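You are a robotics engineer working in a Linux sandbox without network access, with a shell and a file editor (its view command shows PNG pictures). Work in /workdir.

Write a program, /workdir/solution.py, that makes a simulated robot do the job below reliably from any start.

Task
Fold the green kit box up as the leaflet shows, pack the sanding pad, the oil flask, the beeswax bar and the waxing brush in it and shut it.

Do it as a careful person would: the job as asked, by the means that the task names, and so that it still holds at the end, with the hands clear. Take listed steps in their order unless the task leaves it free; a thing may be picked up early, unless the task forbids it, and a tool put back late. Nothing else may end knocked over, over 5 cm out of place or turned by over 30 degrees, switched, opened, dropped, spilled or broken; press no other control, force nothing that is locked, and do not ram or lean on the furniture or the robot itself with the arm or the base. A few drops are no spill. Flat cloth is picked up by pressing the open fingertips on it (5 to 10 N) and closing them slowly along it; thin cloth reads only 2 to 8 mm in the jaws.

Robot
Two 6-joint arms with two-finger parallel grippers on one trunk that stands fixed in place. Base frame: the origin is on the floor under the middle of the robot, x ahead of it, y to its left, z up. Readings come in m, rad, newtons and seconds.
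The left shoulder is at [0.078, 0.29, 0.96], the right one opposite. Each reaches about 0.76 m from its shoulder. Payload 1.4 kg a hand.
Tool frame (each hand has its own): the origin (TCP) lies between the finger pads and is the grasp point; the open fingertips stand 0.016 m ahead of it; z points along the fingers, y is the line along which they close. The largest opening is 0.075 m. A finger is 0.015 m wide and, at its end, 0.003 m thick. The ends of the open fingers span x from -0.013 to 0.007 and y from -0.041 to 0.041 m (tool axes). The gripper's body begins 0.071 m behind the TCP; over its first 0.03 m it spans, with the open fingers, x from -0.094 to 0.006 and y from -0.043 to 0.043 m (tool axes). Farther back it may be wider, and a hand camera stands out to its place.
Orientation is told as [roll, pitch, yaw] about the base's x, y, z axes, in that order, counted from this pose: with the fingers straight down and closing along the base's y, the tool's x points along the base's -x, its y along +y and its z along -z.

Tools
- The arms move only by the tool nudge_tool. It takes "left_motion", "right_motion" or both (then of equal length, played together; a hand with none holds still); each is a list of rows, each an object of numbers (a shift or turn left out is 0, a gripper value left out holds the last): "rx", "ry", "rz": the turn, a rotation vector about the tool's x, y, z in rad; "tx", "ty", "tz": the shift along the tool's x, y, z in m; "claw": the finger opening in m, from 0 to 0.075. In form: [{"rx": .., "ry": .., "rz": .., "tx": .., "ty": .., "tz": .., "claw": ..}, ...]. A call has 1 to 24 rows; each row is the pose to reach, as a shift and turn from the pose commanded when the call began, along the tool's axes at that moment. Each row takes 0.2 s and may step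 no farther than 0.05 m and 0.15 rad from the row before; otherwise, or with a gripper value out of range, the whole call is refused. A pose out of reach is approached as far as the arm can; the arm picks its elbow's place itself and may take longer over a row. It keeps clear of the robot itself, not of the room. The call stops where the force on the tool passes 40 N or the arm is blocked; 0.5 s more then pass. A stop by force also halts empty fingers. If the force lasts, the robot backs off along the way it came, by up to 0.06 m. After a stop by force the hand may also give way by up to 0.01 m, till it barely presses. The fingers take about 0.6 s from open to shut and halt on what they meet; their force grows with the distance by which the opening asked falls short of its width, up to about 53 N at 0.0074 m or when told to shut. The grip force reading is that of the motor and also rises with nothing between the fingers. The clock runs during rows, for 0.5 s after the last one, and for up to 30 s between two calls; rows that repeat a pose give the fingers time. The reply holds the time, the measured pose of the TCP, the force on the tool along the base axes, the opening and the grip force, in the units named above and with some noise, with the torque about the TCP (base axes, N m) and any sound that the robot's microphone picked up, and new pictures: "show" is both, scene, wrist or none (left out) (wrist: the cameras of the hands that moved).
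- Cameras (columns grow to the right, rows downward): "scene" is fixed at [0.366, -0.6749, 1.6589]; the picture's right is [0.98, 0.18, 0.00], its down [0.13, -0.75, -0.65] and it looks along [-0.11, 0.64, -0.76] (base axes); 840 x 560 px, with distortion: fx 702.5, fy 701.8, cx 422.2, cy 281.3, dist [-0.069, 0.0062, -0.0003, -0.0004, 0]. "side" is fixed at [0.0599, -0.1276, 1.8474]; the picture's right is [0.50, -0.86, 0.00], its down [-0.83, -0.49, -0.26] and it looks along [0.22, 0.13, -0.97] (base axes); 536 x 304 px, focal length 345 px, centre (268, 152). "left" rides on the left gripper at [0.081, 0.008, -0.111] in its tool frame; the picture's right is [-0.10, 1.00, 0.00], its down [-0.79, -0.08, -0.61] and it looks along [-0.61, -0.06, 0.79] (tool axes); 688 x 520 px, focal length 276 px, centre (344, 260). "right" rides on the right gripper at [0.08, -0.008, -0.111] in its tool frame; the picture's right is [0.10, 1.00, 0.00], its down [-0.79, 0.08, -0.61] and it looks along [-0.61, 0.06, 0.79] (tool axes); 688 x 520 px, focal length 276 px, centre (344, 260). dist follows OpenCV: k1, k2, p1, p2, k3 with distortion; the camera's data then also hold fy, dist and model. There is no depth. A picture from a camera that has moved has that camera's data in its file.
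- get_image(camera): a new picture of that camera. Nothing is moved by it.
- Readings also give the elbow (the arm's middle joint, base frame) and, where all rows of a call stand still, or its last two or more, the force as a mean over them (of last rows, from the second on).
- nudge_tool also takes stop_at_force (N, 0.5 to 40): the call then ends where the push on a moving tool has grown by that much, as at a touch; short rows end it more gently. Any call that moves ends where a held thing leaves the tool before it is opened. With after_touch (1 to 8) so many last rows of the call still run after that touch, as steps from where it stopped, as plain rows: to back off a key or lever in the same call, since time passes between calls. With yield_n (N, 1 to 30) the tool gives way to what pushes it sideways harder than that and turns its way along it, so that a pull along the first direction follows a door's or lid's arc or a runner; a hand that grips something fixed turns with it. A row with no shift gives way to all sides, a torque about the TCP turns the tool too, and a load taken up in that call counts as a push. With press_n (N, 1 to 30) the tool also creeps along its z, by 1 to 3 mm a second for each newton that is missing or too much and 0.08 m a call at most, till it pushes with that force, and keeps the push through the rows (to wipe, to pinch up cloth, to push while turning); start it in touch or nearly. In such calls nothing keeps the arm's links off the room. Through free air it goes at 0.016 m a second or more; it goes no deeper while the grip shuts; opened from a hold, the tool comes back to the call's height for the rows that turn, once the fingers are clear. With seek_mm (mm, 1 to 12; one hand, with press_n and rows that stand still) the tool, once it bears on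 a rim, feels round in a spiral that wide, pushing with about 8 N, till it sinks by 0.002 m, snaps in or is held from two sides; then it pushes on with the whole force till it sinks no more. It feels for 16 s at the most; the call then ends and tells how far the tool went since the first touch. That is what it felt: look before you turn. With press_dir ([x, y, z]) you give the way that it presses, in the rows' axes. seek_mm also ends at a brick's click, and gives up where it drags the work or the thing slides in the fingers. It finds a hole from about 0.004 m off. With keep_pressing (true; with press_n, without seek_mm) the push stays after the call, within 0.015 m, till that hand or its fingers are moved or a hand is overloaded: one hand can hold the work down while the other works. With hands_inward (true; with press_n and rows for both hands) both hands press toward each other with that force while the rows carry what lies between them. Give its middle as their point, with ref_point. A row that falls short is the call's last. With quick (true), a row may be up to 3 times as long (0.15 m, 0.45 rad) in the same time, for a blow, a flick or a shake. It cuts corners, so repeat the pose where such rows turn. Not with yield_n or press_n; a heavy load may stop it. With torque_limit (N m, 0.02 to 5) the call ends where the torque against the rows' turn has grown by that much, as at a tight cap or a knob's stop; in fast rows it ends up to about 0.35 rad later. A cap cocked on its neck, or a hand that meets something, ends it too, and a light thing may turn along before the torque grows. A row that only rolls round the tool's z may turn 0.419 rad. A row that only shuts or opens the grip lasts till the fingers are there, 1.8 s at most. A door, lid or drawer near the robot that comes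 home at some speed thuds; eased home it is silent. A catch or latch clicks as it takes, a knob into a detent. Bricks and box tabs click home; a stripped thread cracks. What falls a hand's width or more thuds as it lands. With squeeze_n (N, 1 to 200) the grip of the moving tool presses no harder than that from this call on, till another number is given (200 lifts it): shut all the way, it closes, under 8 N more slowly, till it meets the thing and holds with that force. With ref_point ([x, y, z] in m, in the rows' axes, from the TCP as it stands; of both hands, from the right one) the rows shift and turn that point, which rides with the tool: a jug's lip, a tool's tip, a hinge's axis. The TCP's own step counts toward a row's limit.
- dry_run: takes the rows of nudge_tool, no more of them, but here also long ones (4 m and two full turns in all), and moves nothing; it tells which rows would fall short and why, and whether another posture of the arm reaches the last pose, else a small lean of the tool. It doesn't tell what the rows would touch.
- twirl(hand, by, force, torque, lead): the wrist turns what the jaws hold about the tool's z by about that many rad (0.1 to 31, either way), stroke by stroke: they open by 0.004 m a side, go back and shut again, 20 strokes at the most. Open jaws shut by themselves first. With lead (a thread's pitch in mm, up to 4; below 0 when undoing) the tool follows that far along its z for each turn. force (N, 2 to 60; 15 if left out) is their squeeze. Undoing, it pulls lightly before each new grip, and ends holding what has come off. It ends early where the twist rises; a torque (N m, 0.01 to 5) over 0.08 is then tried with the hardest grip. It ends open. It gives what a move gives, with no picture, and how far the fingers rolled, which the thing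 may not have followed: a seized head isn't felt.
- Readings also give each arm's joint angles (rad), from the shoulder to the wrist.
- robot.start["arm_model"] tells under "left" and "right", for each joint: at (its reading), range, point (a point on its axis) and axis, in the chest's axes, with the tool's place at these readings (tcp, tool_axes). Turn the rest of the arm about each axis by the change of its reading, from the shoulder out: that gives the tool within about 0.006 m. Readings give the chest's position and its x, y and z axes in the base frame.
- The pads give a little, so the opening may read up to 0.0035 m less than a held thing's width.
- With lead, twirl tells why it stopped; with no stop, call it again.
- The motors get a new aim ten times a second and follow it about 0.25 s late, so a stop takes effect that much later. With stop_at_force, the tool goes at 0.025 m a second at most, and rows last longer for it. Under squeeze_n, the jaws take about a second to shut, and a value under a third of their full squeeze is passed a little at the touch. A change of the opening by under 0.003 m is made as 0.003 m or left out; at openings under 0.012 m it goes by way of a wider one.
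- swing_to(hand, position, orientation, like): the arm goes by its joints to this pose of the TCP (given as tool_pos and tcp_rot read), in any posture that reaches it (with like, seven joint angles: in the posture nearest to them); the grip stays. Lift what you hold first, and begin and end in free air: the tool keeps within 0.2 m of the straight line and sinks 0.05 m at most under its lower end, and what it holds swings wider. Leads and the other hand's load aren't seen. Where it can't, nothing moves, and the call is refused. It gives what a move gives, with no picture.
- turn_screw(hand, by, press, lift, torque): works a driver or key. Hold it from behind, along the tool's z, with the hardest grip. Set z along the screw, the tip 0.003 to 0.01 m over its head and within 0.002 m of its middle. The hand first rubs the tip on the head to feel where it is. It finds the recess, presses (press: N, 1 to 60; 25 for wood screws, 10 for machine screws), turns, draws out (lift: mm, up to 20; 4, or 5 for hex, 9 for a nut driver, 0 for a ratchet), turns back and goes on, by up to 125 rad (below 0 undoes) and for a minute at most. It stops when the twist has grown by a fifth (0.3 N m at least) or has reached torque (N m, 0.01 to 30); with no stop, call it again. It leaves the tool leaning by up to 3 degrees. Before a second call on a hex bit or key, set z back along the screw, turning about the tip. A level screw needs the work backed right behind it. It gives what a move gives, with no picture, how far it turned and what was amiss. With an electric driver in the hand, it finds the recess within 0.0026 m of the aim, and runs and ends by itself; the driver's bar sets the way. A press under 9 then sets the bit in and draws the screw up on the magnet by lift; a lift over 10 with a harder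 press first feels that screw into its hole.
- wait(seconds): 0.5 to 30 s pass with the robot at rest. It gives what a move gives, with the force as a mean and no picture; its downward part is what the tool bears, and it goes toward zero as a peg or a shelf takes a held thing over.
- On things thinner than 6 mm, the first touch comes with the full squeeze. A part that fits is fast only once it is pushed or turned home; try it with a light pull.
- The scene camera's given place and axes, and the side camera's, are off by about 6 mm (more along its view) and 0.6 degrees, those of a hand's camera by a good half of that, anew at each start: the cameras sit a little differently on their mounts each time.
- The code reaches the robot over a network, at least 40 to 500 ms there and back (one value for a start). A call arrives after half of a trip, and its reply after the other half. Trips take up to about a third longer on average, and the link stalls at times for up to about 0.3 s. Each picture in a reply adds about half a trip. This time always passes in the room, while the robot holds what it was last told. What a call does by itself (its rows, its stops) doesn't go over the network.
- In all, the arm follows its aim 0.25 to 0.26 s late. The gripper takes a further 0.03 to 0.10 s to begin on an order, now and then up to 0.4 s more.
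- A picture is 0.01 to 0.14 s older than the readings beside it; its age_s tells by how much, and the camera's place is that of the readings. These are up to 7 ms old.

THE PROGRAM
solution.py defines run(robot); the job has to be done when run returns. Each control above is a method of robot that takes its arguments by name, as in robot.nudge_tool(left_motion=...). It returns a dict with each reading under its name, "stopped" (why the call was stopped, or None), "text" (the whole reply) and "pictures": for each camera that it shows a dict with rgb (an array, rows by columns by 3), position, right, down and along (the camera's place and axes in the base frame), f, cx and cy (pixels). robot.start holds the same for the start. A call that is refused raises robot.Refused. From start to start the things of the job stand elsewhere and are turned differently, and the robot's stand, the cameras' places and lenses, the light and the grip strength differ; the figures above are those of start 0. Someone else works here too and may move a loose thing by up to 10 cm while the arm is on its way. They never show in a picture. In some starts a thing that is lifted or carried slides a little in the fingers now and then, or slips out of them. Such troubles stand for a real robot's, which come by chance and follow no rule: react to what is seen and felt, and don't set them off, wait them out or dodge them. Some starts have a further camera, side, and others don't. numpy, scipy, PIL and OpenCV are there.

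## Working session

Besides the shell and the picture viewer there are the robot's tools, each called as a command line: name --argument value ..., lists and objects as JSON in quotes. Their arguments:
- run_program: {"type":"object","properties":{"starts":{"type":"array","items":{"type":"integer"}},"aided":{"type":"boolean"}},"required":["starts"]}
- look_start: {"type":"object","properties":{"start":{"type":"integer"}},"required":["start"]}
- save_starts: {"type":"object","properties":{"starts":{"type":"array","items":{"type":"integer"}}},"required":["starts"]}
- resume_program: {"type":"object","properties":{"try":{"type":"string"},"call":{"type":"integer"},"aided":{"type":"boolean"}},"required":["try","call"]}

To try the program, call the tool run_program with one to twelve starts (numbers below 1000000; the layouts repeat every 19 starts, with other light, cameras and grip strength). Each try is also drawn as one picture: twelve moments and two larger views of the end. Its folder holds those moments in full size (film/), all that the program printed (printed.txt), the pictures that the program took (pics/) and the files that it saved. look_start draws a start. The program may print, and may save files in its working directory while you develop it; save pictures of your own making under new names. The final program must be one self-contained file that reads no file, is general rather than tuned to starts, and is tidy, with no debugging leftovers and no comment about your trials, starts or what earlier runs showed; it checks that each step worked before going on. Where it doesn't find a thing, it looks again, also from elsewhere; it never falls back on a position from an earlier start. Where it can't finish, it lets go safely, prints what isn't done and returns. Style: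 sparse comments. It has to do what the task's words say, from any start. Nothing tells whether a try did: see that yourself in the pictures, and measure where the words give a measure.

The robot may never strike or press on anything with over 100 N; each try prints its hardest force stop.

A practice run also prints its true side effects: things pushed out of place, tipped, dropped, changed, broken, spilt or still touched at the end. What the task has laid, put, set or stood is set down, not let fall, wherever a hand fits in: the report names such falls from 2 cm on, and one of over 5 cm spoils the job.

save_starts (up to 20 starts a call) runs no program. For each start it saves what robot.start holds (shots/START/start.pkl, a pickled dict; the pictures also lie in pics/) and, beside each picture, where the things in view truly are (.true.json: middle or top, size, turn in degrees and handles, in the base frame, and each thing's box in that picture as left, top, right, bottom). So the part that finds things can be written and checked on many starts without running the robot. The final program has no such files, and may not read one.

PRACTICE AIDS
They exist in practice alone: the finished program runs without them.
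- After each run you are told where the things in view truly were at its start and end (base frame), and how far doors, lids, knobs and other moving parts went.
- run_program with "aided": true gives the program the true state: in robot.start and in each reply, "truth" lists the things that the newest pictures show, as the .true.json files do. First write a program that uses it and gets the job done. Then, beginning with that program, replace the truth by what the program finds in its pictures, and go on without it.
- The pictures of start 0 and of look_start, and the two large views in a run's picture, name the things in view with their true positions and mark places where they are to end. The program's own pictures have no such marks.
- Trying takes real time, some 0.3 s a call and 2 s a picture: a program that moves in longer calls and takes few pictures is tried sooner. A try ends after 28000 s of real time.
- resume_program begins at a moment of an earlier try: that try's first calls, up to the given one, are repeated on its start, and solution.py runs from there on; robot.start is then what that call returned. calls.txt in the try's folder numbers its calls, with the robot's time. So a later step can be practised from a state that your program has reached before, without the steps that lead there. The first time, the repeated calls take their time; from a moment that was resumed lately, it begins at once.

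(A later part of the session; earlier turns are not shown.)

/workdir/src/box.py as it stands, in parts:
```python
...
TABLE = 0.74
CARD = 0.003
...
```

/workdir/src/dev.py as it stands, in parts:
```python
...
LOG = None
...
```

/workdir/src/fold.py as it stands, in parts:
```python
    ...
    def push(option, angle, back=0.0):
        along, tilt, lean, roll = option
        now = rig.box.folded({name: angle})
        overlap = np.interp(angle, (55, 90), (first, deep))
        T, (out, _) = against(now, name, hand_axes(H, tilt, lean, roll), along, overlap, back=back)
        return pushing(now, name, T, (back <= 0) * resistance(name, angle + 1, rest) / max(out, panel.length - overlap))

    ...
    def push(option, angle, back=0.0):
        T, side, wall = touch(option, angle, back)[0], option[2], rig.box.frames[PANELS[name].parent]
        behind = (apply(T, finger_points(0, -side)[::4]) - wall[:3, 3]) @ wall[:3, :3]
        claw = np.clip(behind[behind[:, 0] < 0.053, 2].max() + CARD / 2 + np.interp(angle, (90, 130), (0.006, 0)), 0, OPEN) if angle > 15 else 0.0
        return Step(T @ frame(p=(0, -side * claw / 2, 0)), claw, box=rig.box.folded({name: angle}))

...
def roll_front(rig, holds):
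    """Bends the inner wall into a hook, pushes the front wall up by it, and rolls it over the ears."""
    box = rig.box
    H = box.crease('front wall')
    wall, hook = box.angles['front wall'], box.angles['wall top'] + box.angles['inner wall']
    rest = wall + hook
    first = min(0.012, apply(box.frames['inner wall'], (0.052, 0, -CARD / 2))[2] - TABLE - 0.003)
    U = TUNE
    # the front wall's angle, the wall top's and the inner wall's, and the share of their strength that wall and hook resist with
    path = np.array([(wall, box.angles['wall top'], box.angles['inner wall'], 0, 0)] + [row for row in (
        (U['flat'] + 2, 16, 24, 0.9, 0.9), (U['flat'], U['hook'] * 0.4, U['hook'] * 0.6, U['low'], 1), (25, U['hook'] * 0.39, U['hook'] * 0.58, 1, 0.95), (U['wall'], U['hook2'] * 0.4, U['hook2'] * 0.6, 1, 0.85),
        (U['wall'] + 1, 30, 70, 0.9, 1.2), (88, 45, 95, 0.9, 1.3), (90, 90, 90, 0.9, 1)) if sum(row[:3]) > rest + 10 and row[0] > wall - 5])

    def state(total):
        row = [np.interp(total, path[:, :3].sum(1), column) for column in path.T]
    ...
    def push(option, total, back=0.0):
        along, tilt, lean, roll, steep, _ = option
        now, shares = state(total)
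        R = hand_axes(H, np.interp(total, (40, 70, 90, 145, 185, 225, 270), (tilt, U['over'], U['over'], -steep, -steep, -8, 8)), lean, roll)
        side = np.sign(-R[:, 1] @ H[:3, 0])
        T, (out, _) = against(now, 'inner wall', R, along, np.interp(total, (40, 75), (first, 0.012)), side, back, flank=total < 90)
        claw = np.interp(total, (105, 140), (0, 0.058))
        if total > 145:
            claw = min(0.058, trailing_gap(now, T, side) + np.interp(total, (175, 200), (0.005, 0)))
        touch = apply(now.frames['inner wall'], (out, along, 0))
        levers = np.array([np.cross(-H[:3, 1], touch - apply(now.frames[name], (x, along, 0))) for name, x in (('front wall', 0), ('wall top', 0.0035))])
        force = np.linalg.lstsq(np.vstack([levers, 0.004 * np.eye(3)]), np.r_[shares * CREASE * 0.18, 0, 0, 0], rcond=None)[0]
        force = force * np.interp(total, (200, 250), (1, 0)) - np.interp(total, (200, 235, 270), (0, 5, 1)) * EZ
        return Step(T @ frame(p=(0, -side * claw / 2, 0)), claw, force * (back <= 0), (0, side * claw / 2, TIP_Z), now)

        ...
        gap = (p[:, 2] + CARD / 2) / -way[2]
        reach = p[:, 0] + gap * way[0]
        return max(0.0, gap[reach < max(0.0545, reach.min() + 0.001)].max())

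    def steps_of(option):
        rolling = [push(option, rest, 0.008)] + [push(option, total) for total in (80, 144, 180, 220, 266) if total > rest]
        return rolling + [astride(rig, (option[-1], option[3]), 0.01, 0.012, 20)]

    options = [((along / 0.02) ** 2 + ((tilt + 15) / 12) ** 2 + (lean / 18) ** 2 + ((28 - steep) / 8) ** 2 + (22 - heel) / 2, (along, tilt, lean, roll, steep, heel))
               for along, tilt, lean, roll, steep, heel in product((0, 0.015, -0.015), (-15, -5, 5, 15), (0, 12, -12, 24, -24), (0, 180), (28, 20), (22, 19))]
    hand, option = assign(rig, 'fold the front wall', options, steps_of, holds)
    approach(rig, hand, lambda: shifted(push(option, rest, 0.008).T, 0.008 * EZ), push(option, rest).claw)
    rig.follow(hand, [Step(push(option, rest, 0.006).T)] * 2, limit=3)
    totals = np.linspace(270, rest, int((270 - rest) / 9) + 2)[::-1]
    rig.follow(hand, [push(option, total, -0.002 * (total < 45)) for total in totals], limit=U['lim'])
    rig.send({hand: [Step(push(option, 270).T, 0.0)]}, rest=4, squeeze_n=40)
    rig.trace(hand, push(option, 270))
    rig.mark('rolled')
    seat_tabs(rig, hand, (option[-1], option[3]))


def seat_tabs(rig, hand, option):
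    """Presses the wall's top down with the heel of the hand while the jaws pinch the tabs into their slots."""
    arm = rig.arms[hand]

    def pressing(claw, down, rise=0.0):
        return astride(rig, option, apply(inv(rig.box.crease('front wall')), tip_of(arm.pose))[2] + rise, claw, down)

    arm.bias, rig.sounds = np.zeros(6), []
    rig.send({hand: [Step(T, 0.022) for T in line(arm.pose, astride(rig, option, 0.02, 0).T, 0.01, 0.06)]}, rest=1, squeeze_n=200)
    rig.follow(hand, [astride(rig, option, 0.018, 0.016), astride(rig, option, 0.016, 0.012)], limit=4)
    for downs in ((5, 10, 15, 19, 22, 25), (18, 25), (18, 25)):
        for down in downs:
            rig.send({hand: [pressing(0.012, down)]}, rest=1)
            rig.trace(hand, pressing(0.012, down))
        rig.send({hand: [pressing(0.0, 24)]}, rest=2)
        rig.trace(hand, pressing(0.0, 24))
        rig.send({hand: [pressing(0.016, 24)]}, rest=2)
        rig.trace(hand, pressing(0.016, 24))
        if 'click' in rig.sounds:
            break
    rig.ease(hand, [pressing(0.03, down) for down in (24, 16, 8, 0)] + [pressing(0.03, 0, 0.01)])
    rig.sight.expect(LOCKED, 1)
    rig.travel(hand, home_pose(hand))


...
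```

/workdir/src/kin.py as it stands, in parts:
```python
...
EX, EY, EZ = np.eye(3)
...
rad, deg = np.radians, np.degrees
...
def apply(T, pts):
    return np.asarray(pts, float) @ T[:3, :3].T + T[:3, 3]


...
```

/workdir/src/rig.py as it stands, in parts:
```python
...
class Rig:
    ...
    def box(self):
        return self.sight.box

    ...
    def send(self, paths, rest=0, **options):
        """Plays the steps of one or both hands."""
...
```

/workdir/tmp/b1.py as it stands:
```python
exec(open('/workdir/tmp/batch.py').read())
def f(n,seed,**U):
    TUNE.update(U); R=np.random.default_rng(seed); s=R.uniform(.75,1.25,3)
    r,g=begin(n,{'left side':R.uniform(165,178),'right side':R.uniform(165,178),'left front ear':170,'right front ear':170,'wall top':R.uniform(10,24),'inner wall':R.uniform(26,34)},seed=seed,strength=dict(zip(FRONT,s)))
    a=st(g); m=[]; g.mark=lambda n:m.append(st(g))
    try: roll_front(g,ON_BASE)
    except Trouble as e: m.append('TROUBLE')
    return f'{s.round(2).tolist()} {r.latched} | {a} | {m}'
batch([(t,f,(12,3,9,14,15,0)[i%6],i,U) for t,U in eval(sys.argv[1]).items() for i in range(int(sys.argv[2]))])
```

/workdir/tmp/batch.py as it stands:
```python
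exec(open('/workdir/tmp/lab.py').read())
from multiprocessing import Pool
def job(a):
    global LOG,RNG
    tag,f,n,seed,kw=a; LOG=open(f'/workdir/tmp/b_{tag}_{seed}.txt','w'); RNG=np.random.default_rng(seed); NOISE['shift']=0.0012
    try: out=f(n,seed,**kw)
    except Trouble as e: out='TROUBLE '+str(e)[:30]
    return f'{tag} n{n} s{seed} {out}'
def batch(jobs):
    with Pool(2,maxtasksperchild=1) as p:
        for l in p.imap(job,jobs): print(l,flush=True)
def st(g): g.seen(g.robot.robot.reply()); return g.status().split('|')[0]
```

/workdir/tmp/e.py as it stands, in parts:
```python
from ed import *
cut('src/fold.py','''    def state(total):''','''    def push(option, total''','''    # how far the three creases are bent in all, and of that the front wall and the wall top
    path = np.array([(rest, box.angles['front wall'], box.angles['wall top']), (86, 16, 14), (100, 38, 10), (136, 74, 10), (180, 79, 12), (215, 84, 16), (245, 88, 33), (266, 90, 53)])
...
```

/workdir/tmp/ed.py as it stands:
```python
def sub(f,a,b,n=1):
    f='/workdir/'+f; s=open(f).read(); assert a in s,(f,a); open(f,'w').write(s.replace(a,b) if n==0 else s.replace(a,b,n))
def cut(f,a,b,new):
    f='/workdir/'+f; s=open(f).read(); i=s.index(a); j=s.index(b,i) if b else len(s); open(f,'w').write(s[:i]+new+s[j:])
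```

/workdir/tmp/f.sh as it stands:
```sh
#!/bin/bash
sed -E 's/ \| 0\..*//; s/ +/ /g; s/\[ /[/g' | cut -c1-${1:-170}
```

```bash
cd /workdir/tmp; sed -n 4,16p b_new_4.txt | ./f.sh; echo; tail -22 b_old_0.txt | ./f.sh; echo; sed -n 20,60p b_new_1.txt | ./f.sh
```

```text
 10 l err [0.33494936 -1.6154478 0.14423467] load [0.01662248 0.25453874 0.39639516] w -2/-1 g 45 iw=10 ls=83 lfe=86 rs=89 rfe=86
 11 l err [-0.71030101 0.15331827 -0.96349295] load [0.08993628 0.15899813 0.55438376] w -2/-1 g 45 iw=10 ls=83 lfe=86 rs=89 rfe=86
 12 l err [-0.5670917 -0.05907488 -0.93247584] load [0.09967413 0.20818649 0.66918017] w -2/-1 g 45 iw=10 ls=83 lfe=86 rs=89 rfe=86
 13 l err [-0.94760159 3.22008767 -0.14908562] load [0.1768419 -0.37209411 0.13695409] w -2/0 g 45 wt=2 iw=10 ls=83 lfe=86 rs=89 rfe=86
 14 l wt:5 iw:13 err [-0.89782429 -2.22784012 0.04816779] load [0.24253521 -2.03920243 0.42572268] w -2/0 g 45 fw=4 wt=4 iw=13 ls=83 lfe=86 rs=89 rfe=86
 15 l fw:4 wt:9 iw:17 err [-0.84382946 -1.97621279 -0.13040309] load [0.33337233 -3.24837714 0.2781835 ] w -2/0 g 45 fw=6 wt=7 iw=16 ls=83 lfe=86 rs=89 rfe=86
 16 l fw:6 wt:12 iw:20 err [-0.80299656 -1.76590807 -0.35327001] load [0.38076879 -3.98317165 0.14245227] w -2/0 g 45 fw=8 wt=10 iw=20 ls=83 lfe=86 rs=89 rfe=86
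 17 l fw:8 wt:16 iw:24 err [-0.72163378 -2.70875748 0.92360459] load [0.54635055 -4.53647275 -0.387385 ] w -2/0 g 45 fw=11 wt=13 iw=23 ls=83 lfe=86 rs=89 rfe=86
 18 l fw:8 wt:19 iw:29 err [-0.63733968 1.88895654 -1.31000671] load [0.5766539 -4.91010198 -0.47201152] w -2/0 g 45 fw=11 wt=14 iw=25 ls=83 lfe=86 rs=89 rfe=86
 19 l fw:7 wt:23 iw:35 err [-0.52907919 4.9609458 -1.51844093] load [0.51687509 -5.4895137 -0.50097003] w -2/0 g 45 fw=11 wt=16 iw=26 ls=83 lfe=86 rs=89 rfe=86
 20 l fw:7 wt:27 iw:40 err [-0.42472847 5.71289409 1.90144382] load [0.65350992 -6.00267955 -1.76955368] w -2/0 g 44 fw=12 wt=22 iw=28 ls=83 lfe=86 rs=89 rfe=86
 21 l fw:6 wt:31 iw:46 err [-0.34834553 2.23703796 2.24958788] load [0.84627247 -5.71033361 -2.76841613] w -2/0 g 44 fw=7 wt=39 iw=29 ls=83 lfe=86 rs=89 rfe=86
 22 l fw:15 wt:31 iw:46 err [-0.30564757 -5.95357483 -1.83736485] load [0.6991196 -3.97311587 -1.53898342] w -2/0 g 45 fw=9 wt=55 iw=29 ls=83 lfe=86 rs=89 rfe=86

 22 l fw:36 wt:23 iw:35 err [-0.32048857 2.82541304 -2.78834617] load [0.02561643 -3.42371196 0.43707654] w -2/0 g 45 fw=34 wt=23 iw=33 ls=83 lfe=87 rs=90 rfe=86
 23 l fw:45 wt:23 iw:35 err [-0.30720129 3.13692046 -1.57416484] load [0.19529718 -3.25798745 -0.07687344] w -2/0 g 45 fw=44 wt=22 iw=32 ls=83 lfe=87 rs=90 rfe=87
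 24 l fw:54 wt:23 iw:35 err [-0.27734825 3.88715236 -0.89268471] load [0.32304489 -3.16822875 -0.74986613] w 11/11 g 0 fw=54 wt=21 iw=31 ls=83 lfe=87 rs=90 rfe=87
 25 l fw:62 wt:23 iw:35 err [-0.24106948 3.26704686 0.82238364] load [0.39817227 -2.97129462 -1.78539683] w 25/26 g 0 fw=64 wt=20 iw=29 ls=83 lfe=87 rs=90 rfe=88
 26 l fw:71 wt:23 iw:35 err [-0.2203693 1.12365507 1.64246992] load [0.47939338 -2.39770646 -2.92443903] w 40/40 g 0 fw=75 wt=19 iw=29 ls=83 lfe=87 rs=90 rfe=89
 27 l fw:80 wt:23 iw:35 err [-0.15836269 0.50519242 1.46413571] load [0.53001142 -1.80752399 -3.65610055] w 55/55 g 0 fw=84 wt=19 iw=29 ls=83 lfe=89 rs=90 rfe=89
 28 l fw:89 wt:23 iw:35 err [-0.08299117 1.63340408 0.08076458] load [0.61248791 -1.60222285 -3.62847734] w 47/47 g 0 fw=90 wt=21 iw=32 ls=83 lfe=92 rs=90 rfe=90
 29 l fw:89 wt:25 iw:42 err [-0.01816164 0.92201229 0.91593019] load [0.72565941 -1.38037477 -4.33718965] w 51/50 g 0 fw=90 wt=24 iw=38 ls=83 lfe=92 rs=90 rfe=90
 30 l fw:89 wt:26 iw:49 err [0.04550662 0.23407299 -0.12167028] load [0.7110929 -0.89837078 -4.3259025 ] w 53/53 g 1 fw=90 wt=26 iw=48 ls=83 lfe=92 rs=90 rfe=90
 31 l fw:90 wt:27 iw:56 err [0.08845499 0.31596876 -0.8096445 ] load [0.64513757 -0.47534345 -4.32264177] w 55/55 g 1 fw=90 wt=26 iw=57 ls=83 lfe=92 rs=90 rfe=90
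 32 l fw:90 wt:29 iw:63 err [0.11622583 0.89454966 -1.00338467] load [0.55909609 -0.24804762 -4.57878353] w 54/54 g 1 fw=90 wt=27 iw=66 ls=83 lfe=92 rs=90 rfe=90
 33 l fw:90 wt:30 iw:71 err [0.14436394 2.04328364 -2.11150484] load [0.34177962 -0.2816488 -5.07267096] w 51/51 g 1 fw=90 wt=28 iw=77 ls=83 lfe=92 rs=90 rfe=90
 34 l fw:89 wt:34 iw:76 err [0.18448037 2.29649104 0.08730288] load [0.36176766 -0.65316887 -5.20188447] w 46/46 g 0 fw=89 wt=29 iw=83 ls=83 lfe=92 rs=90 rfe=90
 35 l fw:89 wt:37 iw:82 err [0.25924419 -0.81739483 0.66872716] load [0.22257279 -0.51655734 -5.70512116] w 43/43 g 0 fw=90 wt=29 iw=88 ls=83 lfe=93 rs=90 rfe=90
 36 l fw:89 wt:41 iw:88 err [0.18672125 -0.24913792 0.40673354] load [0.02601241 -0.66981109 -5.91433619] w 39/39 g 1 fw=88 wt=29 iw=98 ls=83 lfe=90 rs=90 rfe=90
 37 l fw:88 wt:44 iw:94 err [0.20117697 -0.67640135 1.86977437] load [0.17938701 -0.95343305 -7.07722176] w 35/34 g 2 fw=89 wt=28 iw=107 ls=84 lfe=89 rs=90 rfe=90
 38 l fw:88 wt:52 iw:94 err [0.24778094 -0.87533441 4.47506482] load [0.36548584 -1.31018559 -8.89608268] w 31/30 g 3 fw=89 wt=27 iw=113 ls=84 lfe=90 rs=90 rfe=90
 39 l fw:89 wt:62 iw:93 err [0.29813185 -1.09454649 7.09868661] load [0.67442639 -1.65743673 -9.23938422] w 27/26 g 7 fw=89 wt=28 iw=118 ls=84 lfe=90 rs=90 rfe=90
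 40 l fw:89 wt:71 iw:92 err [0.35832462 -3.6424488 9.66790014] load [1.10517216 -1.15993447 -10.45999405] w 25/23 g 13 fw=90 wt=29 iw=121 ls=84 lfe=91 rs=90 rfe=90
 41 l fw:90 wt:81 iw:91 err [0.45142365 -4.42880553 11.37619975] load [1.47609766 0.0608112 -11.81958391] w 22/19 g 20 fw=90 wt=31 iw=125 ls=84 lfe=91 rs=90 rfe=90
 42 l fw:90 wt:90 iw:90 err [0.51596701 -5.48940639 12.83266852] load [1.68318792 1.3985916 -11.50900274] w 19/16 g 25 fw=90 wt=35 iw=129 ls=84 lfe=91 rs=90 rfe=90
 43 l fw:90 wt:90 iw:90 err [0.5564635 -1.25785103 13.020144 ] load [1.80911512 1.37709182 -10.44257777] w 11/16 g 40 fw=90 wt=52 iw=127 ls=84 lfe=90 rs=90 rfe=90

 26 l fw:55 wt:29 iw:44 err [0. 3.9 0.1] load [0.4 -3.2 -1.6] w 38/38 g 0 fw=53 wt=10 iw=64 ls=90 lfe=87 rs=84 rfe=87
 27 l fw:65 wt:29 iw:43 err [0.1 2.8 0.2] load [0.3 -2.7 -2.4] w 52/52 g 0 fw=63 wt=9 iw=66 ls=90 lfe=88 rs=84 rfe=87
 28 l fw:75 wt:28 iw:43 err [0.1 2.2 -0.8] load [0.4 -2.4 -2.4] w 48/48 g 0 fw=72 wt=9 iw=67 ls=90 lfe=89 rs=84 rfe=87
 29 l fw:84 wt:28 iw:42 err [0.1 1.2 -1.3] load [0.3 -1.8 -2.3] w 50/50 g 0 fw=82 wt=9 iw=67 ls=90 lfe=89 rs=84 rfe=89
 30 l fw:84 wt:29 iw:50 err [0.1 1.2 1.2] load [0.5 -1.6 -3.2] w 52/52 g 0 fw=84 wt=10 iw=70 ls=90 lfe=89 rs=84 rfe=89
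 31 l fw:85 wt:29 iw:58 err [0.1 0.8 0.4] load [0.5 -1.2 -3.8] w 54/54 g 0 fw=84 wt=11 iw=77 ls=90 lfe=89 rs=84 rfe=89
 32 l fw:85 wt:30 iw:66 err [0.2 1.3 -0.8] load [0.4 -0.9 -4.3] w 53/53 g 1 fw=84 wt=11 iw=87 ls=90 lfe=89 rs=84 rfe=89
 33 l fw:85 wt:32 iw:73 err [0.2 0.5 -0.5] load [0.2 -0.6 -4.9] w 49/49 g 1 fw=86 wt=11 iw=94 ls=90 lfe=89 rs=84 rfe=89
 34 l fw:86 wt:35 iw:78 err [0.2 0.3 -2. ] load [0. -0.4 -4.4] w 45/45 g 0 fw=88 wt=11 iw=102 ls=90 lfe=90 rs=84 rfe=89
 35 l fw:87 wt:38 iw:83 err [0.2 0.5 0.6] load [-0.1 -0.5 -4.9] w 42/42 g 0 fw=88 wt=11 iw=107 ls=90 lfe=90 rs=84 rfe=89
 36 l fw:87 wt:41 iw:88 err [0.2 0.7 2.2] load [0.1 -0.9 -6. ] w 39/38 g 1 fw=89 wt=11 iw=114 ls=90 lfe=90 rs=85 rfe=90
 37 l fw:88 wt:44 iw:94 err [0.2 0.7 3.5] load [0.2 -1.3 -7.4] w 35/35 g 1 fw=89 wt=11 iw=120 ls=90 lfe=90 rs=86 rfe=90
 38 l fw:88 wt:52 iw:94 err [0.3 0.6 6. ] load [0.4 -1.9 -9.3] w 31/31 g 4 fw=89 wt=14 iw=123 ls=90 lfe=90 rs=86 rfe=90
 39 l fw:89 wt:61 iw:93 err [0.3 0.4 8.6] load [0.8 -2.5 -9.7] w 27/26 g 7 fw=90 wt=18 iw=126 ls=90 lfe=90 rs=86 rfe=90
 40 l fw:89 wt:71 iw:92 err [0.4 -1.5 11. ] load [1.2 -2.4 -10.7] w 24/23 g 10 fw=90 wt=22 iw=127 ls=90 lfe=90 rs=87 rfe=90
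 41 l fw:90 wt:80 iw:91 err [0.5 -1.9 12.5] load [1.4 -1.2 -11.3] w 21/19 g 12 fw=90 wt=29 iw=128 ls=90 lfe=90 rs=87 rfe=90
 42 l fw:90 wt:90 iw:90 err [0.6 -2.5 13.6] load [1.6 -0. -10.8] w 17/16 g 14 fw=90 wt=38 iw=129 ls=90 lfe=90 rs=87 rfe=90
 43 l fw:90 wt:90 iw:90 err [0.6 0.2 14.3] load [1.8 0.4 -9.9] w 10/16 g 40 fw=91 wt=50 iw=129 ls=90 lfe=90 rs=87 rfe=90
 46 l iw:0 lfe:90 rs:89 rfe:90 err [26.8 -1.3 20. ] load [-6.3 -1.2 -3.7] w 17/16 g 8 fw=90 wt=41 iw=123 ls=90 lfe=90 rs=88 rfe=90
 47 l iw:0 lfe:90 rs:89 rfe:90 err [26.5 -0.2 21.6] load [-9.7 -1.6 -6.1] w 13/12 g 9 fw=90 wt=45 iw=126 ls=90 lfe=90 rs=89 rfe=90
 48 l iw:0 lfe:90 rs:89 rfe:90 err [24.4 0. 13.9] load [-10.8 -1.6 -8.1] w 13/12 g 8 fw=90 wt=46 iw=126 ls=89 lfe=90 rs=89 rfe=90
 49 l iw:0 lfe:90 rs:89 rfe:90 err [10.6 0.4 6.3] load [-9.7 -1.2 -6.7] w 13/12 g 8 fw=90 wt=54 iw=121 ls=89 lfe=90 rs=89 rfe=90
 50 l iw:0 lfe:90 rs:89 rfe:90 err [10.5 0.4 6.2] load [-12.2 -1.4 -16.6] w 13/12 g 8 fw=90 wt=54 iw=121 ls=89 lfe=90 rs=89 rfe=90
 51 l iw:0 lfe:90 rs:89 rfe:90 err [10.4 0.4 6.2] load [-13.8 -1.4 -20.3] w 13/12 g 8 fw=90 wt=53 iw=121 ls=89 lfe=90 rs=89 rfe=90
 52 l iw:0 lfe:90 rs:89 rfe:90 err [10.3 0.4 6.1] load [-14.9 -1.5 -23.1] w 13/12 g 8 fw=90 wt=53 iw=121 ls=89 lfe=90 rs=89 rfe=90
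 53 l iw:0 lfe:90 rs:89 rfe:90 err [10.3 0.4 6.1] load [-16.1 -1.5 -25.8] w 13/12 g 8 fw=90 wt=53 iw=121 ls=89 lfe=90 rs=89 rfe=90
 SOUND ['sound: click']
 54 l iw:0 lfe:90 rs:89 rfe:90 err [9.8 2.2 5.9] load [-15.6 -1.7 -24.1] w 9/0 g 53 fw=90 wt=82 iw=99 ls=89 lfe=90 rs=89 rfe=90
 55 l iw:0 lfe:90 rs:89 rfe:90 err [9.5 1.6 5.6] load [-15.6 -1.3 -24.6] w 16/16 g 0 fw=90 wt=86 iw=89 ls=89 lfe=90 rs=89 rfe=90
```

```bash
cd /workdir; python3 - <<'E'
import sys; sys.path.insert(0,'tmp')
from ed import *
sub('tmp/batch.py',"    global LOG,RNG\n","    global LOG,RNG\n    np.set_printoptions(precision=1, suppress=True, linewidth=170)\n")
sub('src/fold.py',"first = min(0.012, apply(box.frames['inner wall'], (0.052, 0, -CARD / 2))[2] - TABLE - 0.003)","first = min(0.012, apply(box.frames['inner wall'], (0.052, 0, -CARD / 2))[2] - TABLE - 0.001)")
sub('src/fold.py',"""        force = force * np.interp(total, (200, 250), (1, 0)) - np.interp(total, (200, 235, 270), (0, 5, 1)) * EZ
""","""        force = force * np.interp(total, (200, 250), (1, 0)) - np.interp(total, (200, 235, 270), (0, 5, 3)) * EZ
        force -= now.frames['front wall'][:3, 0] * max(0, np.interp(total, (60, 90), (6.5, 0)) + force @ now.frames['front wall'][:3, 0]) * (total < 90)
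""")
sub('src/fold.py',"""    options = [((along / 0.02) ** 2 + ((tilt + 15) / 12) ** 2 + (lean / 18) ** 2 + ((28 - steep) / 8) ** 2 + (22 - heel) / 2, (along, tilt, lean, roll, steep, heel))
               for along, tilt, lean, roll, steep, heel in product((0, 0.015, -0.015), (-15, -5, 5, 15), (0, 12, -12, 24, -24), (0, 180), (28, 20), (22, 19))]""",
"""    options = [(((0.055 - along) / 0.02) ** 2 + ((tilt + 15) / 12) ** 2 + (lean / 18) ** 2 + ((28 - steep) / 8) ** 2 + (22 - heel) / 2,
                (along * np.cos(rad(roll)), tilt, lean, roll, steep, heel))
               for along, tilt, lean, roll, steep, heel in product((0.055, 0.04, 0.025), (-15, -5, 5, 15), (0, 12, -12, 24, -24), (0, 180), (28, 20), (22, 19))]""")
sub('src/fold.py',"[push(option, total, -0.002 * (total < 45)) for total in totals]","[push(option, total) for total in totals]")
sub('src/fold.py',"for downs in ((5, 10, 15, 19, 22, 25), (18, 25), (18, 25)):","for downs in ((6, 13, 19, 24), (18, 27), (18, 30)):")
sub('src/fold.py',"rig.send({hand: [pressing(0.0, 24)]}, rest=2)","rig.send({hand: [pressing(0.0, down)]}, rest=2)")
sub('src/fold.py',"rig.send({hand: [pressing(0.016, 24)]}, rest=2)","rig.send({hand: [pressing(0.016, down)]}, rest=2)")
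sub('tmp/b1.py',"'left side':R.uniform(165,178),'right side':R.uniform(165,178)","'left side':R.uniform(156,178),'right side':R.uniform(156,178)")
sub('tmp/b1.py',"return f'{s.round(2).tolist()} {r.latched} | {a} | {m}'","return re.sub(r' ?[lr]fe=(8[5-9]|9[01])','',f'{s.round(2).tolist()} {r.latched} | {a} | {m}')")
E
cd tmp; export OMP_NUM_THREADS=1 OPENBLAS_NUM_THREADS=1; time python3 b1.py "dict(mid=dict(hook=68,hook2=66,wall=86,over=0,flat=8,low=0.7))" 16 | cut -c1-200; grep "fold the" b_mid_[0-5].txt
```

```text
mid n12 s0 [1.07, 0.88, 0.77] False | wt=5 iw=9 ls=78 rs=90  | ['fw=91 wt=37 iw=137 ls=80 lfe=92 rs=90 ']
mid n3 s1 [1.01, 1.23, 0.82] True | wt=2 iw=10 ls=90 rs=81  | ['fw=90 wt=31 iw=136 ls=90 rs=83 ']
mid n9 s2 [0.88, 0.9, 1.16] True | wt=4 iw=8 ls=80 rs=87  | ['fw=90 wt=90 iw=91 ls=91 rs=90 ']
mid n14 s3 [0.79, 0.87, 1.15] True | wt=2 iw=9 ls=87 rs=79  | ['fw=91 wt=90 iw=91 ls=90 rs=91 ']
mid n15 s4 [1.22, 1.01, 1.24] True | wt=2 iw=10 ls=78 rs=87  | ['fw=91 wt=90 iw=91 ls=90 rs=91 ']
mid n0 s5 [1.15, 1.15, 1.01] True | wt=2 iw=9 ls=81 rs=79  | ['fw=90 wt=32 iw=131 ls=86 rs=83 ']
mid n12 s6 [1.02, 0.92, 0.93] True | wt=3 iw=10 ls=83 rs=90  | ['fw=91 wt=90 iw=91 ls=90 rs=91 ']
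mid n3 s7 [1.06, 1.2, 1.14] True | wt=5 iw=7 ls=80 rs=82  | ['fw=91 wt=80 iw=101 ls=90 rs=90 ']
mid n9 s8 [0.91, 1.24, 0.91] True | wt=2 iw=9 ls=88 rs=88  | ['fw=91 wt=78 iw=103 ls=90 rs=89 ']
mid n14 s9 [1.19, 0.89, 1.05] True | wt=5 iw=10 ls=87 rs=86  | ['fw=91 wt=90 iw=91 ls=90 rs=90 ']
mid n15 s10 [1.23, 0.85, 1.16] False | iw=10 ls=79 rs=85  | ['fw=3 wt=20 iw=8 bw=2 ls=79 rs=85 rfe=92 ']
mid n0 s11 [0.81, 1.0, 1.05] True | wt=5 iw=7 ls=79 rs=81  | ['fw=91 wt=90 iw=91 ls=90 rs=91 ']
mid n12 s12 [0.88, 1.22, 0.84] True | iw=10 ls=81 rs=83  | ['fw=90 wt=53 iw=127 ls=88 rs=88 ']
mid n3 s13 [1.18, 1.18, 1.16] True | wt=6 iw=9 ls=80 rs=79  | ['fw=90 wt=83 iw=99 ls=90 rs=89 ']
mid n9 s14 [1.17, 0.93, 1.1] True | wt=3 iw=10 ls=88 rs=85  | ['fw=91 wt=90 iw=91 ls=90 rs=90 ']
mid n14 s15 [1.1, 1.16, 0.92] False | iw=10 ls=78 rs=87  | ['fw=90 wt=28 iw=133 ls=81 rs=87 ']
b_mid_0.txt:l fold the front wall (((0.055), -15, 0, 0, 28, 22), ('base', (0, -0.03), -91, 38, 135)) cost 1.3 reach 0.0 {'box': -6}
b_mid_1.txt:l fold the front wall (((0.055), -15, 0, 0, 28, 22), ('base', (0, -0.03), -96, 38, 135)) cost 1.2 reach 0.0 {'box': -6}
b_mid_2.txt:l fold the front wall (((0.055), -15, 0, 0, 28, 22), ('base', (0, -0.03), -116, 28, 90)) cost 1.2 reach 0.0 {'box': -6}
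b_mid_3.txt:l fold the front wall (((0.055), -15, 0, 0, 28, 22), ('base', (0, -0.03), -89, 38, 135)) cost 1.2 reach 0.0 {'box': -6}
b_mid_4.txt:l fold the front wall (((0.055), -15, 0, 0, 28, 22), ('base', (0, -0.03), -98, 38, 135)) cost 1.2 reach 0.0 {'box': -6}
b_mid_5.txt:l fold the front wall (((0.055), -15, 0, 0, 28, 22), ('base', (0, -0.03), -84, 38, 135)) cost 1.3 reach 0.0 {'box': -6}
real	3m20.565s
user	5m17.511s
sys	0m1.088s
```

```bash
cd /workdir && ls -la . src tmp | head -120 && wc -l src/*.py
```

```text
.:
total 220
drwxr-xr-x 10 agent agent   4096 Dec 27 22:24 .
drwxr-xr-x 22 root  root    4096 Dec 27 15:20 ..
drwxr-xr-x  2 agent agent   4096 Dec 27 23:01 __pycache__
-rwxr-xr-x  1 agent agent    166 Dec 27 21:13 lg.sh
-rwxr-xr-x  1 agent agent    300 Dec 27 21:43 mk.sh
drwxr-xr-x  7 agent agent   4096 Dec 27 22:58 old
drwxr-xr-x  2 agent agent   4096 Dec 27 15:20 pics
-rwxr-xr-x  1 agent agent    191 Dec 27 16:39 res.sh
drwxr-xr-x 52 agent agent   4096 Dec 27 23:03 runs
-rw-r--r--  1 agent agent    984 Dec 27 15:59 sheet.py
drwxr-xr-x 21 agent agent   4096 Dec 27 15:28 shots
-rw-r--r--  1 agent agent  15823 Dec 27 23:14 sim.py
-rw-r--r--  1 agent agent 131400 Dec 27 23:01 solution.py
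drwxr-xr-x  2 agent agent   4096 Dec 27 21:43 src
drwxr-xr-x  3 agent agent   4096 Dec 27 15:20 start0
-rwxr-xr-x  1 agent agent    534 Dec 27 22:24 sum.sh
drwxr-xr-x  2 agent agent  12288 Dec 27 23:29 tmp
-rwxr-xr-x  1 agent agent    311 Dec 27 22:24 tr.sh

src:
total 128
drwxr-xr-x  2 agent agent  4096 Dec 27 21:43 .
drwxr-xr-x 10 agent agent  4096 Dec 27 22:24 ..
-rw-r--r--  1 agent agent  5441 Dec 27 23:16 arm.py
-rw-r--r--  1 agent agent  3631 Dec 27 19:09 box.py
-rw-r--r--  1 agent agent  1503 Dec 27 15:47 caldata.py
-rw-r--r--  1 agent agent  8583 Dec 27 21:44 dev.py
-rw-r--r--  1 agent agent 17016 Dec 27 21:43 eye.py
-rw-r--r--  1 agent agent 23191 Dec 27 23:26 fold.py
-rw-r--r--  1 agent agent  2212 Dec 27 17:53 geo.py
-rw-r--r--  1 agent agent  3763 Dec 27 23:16 job.py
-rw-r--r--  1 agent agent  3140 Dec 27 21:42 kin.py
-rw-r--r--  1 agent agent   437 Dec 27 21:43 p1.py
-rw-r--r--  1 agent agent   184 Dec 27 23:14 p2.py
-rw-r--r--  1 agent agent 14058 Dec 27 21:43 rig.py
-rw-r--r--  1 agent agent  5214 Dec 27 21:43 shut.py
-rw-r--r--  1 agent agent  2835 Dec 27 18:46 survey.py

tmp:
total 122620
drwxr-xr-x  2 agent agent    12288 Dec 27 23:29 .
drwxr-xr-x 10 agent agent     4096 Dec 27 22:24 ..
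-rw-r--r--  1 agent agent  1880886 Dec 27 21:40 a.png
-rw-r--r--  1 agent agent      680 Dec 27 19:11 astr.py
-rw-r--r--  1 agent agent      951 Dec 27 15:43 avg.py
-rw-r--r--  1 agent agent      694 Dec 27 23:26 b1.py
-rw-r--r--  1 agent agent     7616 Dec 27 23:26 b_mid_0.txt
-rw-r--r--  1 agent agent     7530 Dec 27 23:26 b_mid_1.txt
-rw-r--r--  1 agent agent     7499 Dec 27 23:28 b_mid_10.txt
-rw-r--r--  1 agent agent     7695 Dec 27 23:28 b_mid_11.txt
-rw-r--r--  1 agent agent     6336 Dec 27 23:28 b_mid_12.txt
-rw-r--r--  1 agent agent     7708 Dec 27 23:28 b_mid_13.txt
-rw-r--r--  1 agent agent     7613 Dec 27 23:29 b_mid_14.txt
-rw-r--r--  1 agent agent     7624 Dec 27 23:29 b_mid_15.txt
-rw-r--r--  1 agent agent     7700 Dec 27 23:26 b_mid_2.txt
-rw-r--r--  1 agent agent     7607 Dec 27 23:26 b_mid_3.txt
-rw-r--r--  1 agent agent     7608 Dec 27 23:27 b_mid_4.txt
-rw-r--r--  1 agent agent     7034 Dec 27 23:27 b_mid_5.txt
-rw-r--r--  1 agent agent     7609 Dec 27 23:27 b_mid_6.txt
-rw-r--r--  1 agent agent     7690 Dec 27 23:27 b_mid_7.txt
-rw-r--r--  1 agent agent     7424 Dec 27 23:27 b_mid_8.txt
-rw-r--r--  1 agent agent     7616 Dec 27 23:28 b_mid_9.txt
-rw-r--r--  1 agent agent     7907 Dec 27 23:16 b_new_0.txt
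-rw-r--r--  1 agent agent     6588 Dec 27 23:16 b_new_1.txt
-rw-r--r--  1 agent agent    10188 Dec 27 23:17 b_new_2.txt
-rw-r--r--  1 agent agent    10090 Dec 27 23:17 b_new_3.txt
-rw-r--r--  1 agent agent    10090 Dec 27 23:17 b_new_4.txt
-rw-r--r--  1 agent agent    10224 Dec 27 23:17 b_new_5.txt
-rw-r--r--  1 agent agent    10204 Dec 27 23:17 b_new_6.txt
-rw-r--r--  1 agent agent    10294 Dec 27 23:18 b_new_7.txt
-rw-r--r--  1 agent agent     6620 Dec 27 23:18 b_old_0.txt
-rw-r--r--  1 agent agent     8568 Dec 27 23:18 b_old_1.txt
-rw-r--r--  1 agent agent    10208 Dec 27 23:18 b_old_2.txt
-rw-r--r--  1 agent agent    10105 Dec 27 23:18 b_old_3.txt
-rw-r--r--  1 agent agent    10110 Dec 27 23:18 b_old_4.txt
-rw-r--r--  1 agent agent    10272 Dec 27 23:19 b_old_5.txt
-rw-r--r--  1 agent agent    10210 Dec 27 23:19 b_old_6.txt
-rw-r--r--  1 agent agent    10310 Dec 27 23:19 b_old_7.txt
-rw-r--r--  1 agent agent      607 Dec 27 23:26 batch.py
-rw-r--r--  1 agent agent      755 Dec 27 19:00 blk.py
-rw-r--r--  1 agent agent 69535459 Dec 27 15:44 cal.pkl
-rw-r--r--  1 agent agent     1835 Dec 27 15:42 cal.py
-rw-r--r--  1 agent agent     1976 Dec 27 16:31 ck_dragged_16.txt
-rw-r--r--  1 agent agent     1960 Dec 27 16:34 ck_dragged_9.txt
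-rw-r--r--  1 agent agent     2024 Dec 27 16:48 ck_held_106.txt
-rw-r--r--  1 agent agent     2028 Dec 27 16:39 ck_held_72.txt
-rw-r--r--  1 agent agent     2012 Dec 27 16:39 ck_near_101.txt
-rw-r--r--  1 agent agent     2020 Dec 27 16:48 ck_near_129.txt
-rw-r--r--  1 agent agent     2080 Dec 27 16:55 ck_near_183.txt
-rw-r--r--  1 agent agent     1936 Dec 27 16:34 ck_tried_51.txt
-rw-r--r--  1 agent agent     1992 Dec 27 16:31 ck_tried_58.txt
-rwxr-xr-x  1 agent agent      202 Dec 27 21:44 cov.sh
-rw-r--r--  1 agent agent     1803 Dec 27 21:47 cov_0.txt
-rw-r--r--  1 agent agent    48854 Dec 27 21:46 cov_0_back.pkl
-rw-r--r--  1 agent agent    48873 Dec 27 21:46 cov_0_backears.pkl
-rw-r--r--  1 agent agent    48858 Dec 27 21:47 cov_0_folded.pkl
-rw-r--r--  1 agent agent    48872 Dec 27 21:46 cov_0_frontears.pkl
-rw-r--r--  1 agent agent    48864 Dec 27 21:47 cov_0_half.pkl
-rw-r--r--  1 agent agent    48857 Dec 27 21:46 cov_0_peeled.pkl
-rw-r--r--  1 agent agent    48863 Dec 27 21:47 cov_0_pressed.pkl
-rw-r--r--  1 agent agent    48863 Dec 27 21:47 cov_0_ready.pkl
-rw-r--r--  1 agent agent    48856 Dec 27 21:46 cov_0_rolled.pkl
-rw-r--r--  1 agent agent    48863 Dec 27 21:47 cov_0_shut.pkl
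-rw-r--r--  1 agent agent    48873 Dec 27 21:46 cov_0_sides.pkl
-rw-r--r--  1 agent agent    48856 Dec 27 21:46 cov_0_tray.pkl
-rw-r--r--  1 agent agent    48860 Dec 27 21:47 cov_0_wings.pkl
-rw-r--r--  1 agent agent     1658 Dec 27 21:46 cov_1.txt
-rw-r--r--  1 agent agent     1719 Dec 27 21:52 cov_10.txt
-rw-r--r--  1 agent agent    48769 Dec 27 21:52 cov_10_back.pkl
-rw-r--r--  1 agent agent    48782 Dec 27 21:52 cov_10_backears.pkl
-rw-r--r--  1 agent agent    48767 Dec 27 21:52 cov_10_folded.pkl
-rw-r--r--  1 agent agent    48768 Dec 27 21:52 cov_10_frontears.pkl
-rw-r--r--  1 agent agent    48784 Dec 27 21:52 cov_10_half.pkl
-rw-r--r--  1 agent agent    48769 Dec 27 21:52 cov_10_peeled.pkl
-rw-r--r--  1 agent agent    48783 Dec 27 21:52 cov_10_pressed.pkl
-rw-r--r--  1 agent agent    48783 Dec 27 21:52 cov_10_ready.pkl
-rw-r--r--  1 agent agent    48768 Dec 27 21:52 cov_10_rolled.pkl
-rw-r--r--  1 agent agent    48783 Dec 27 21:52 cov_10_shut.pkl
  125 src/arm.py
   78 src/box.py
    2 src/caldata.py
  118 src/dev.py
  323 src/eye.py
  394 src/fold.py
   58 src/geo.py
  102 src/job.py
  102 src/kin.py
    7 src/p1.py
    6 src/p2.py
  294 src/rig.py
   70 src/shut.py
   50 src/survey.py
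 1729 total
```

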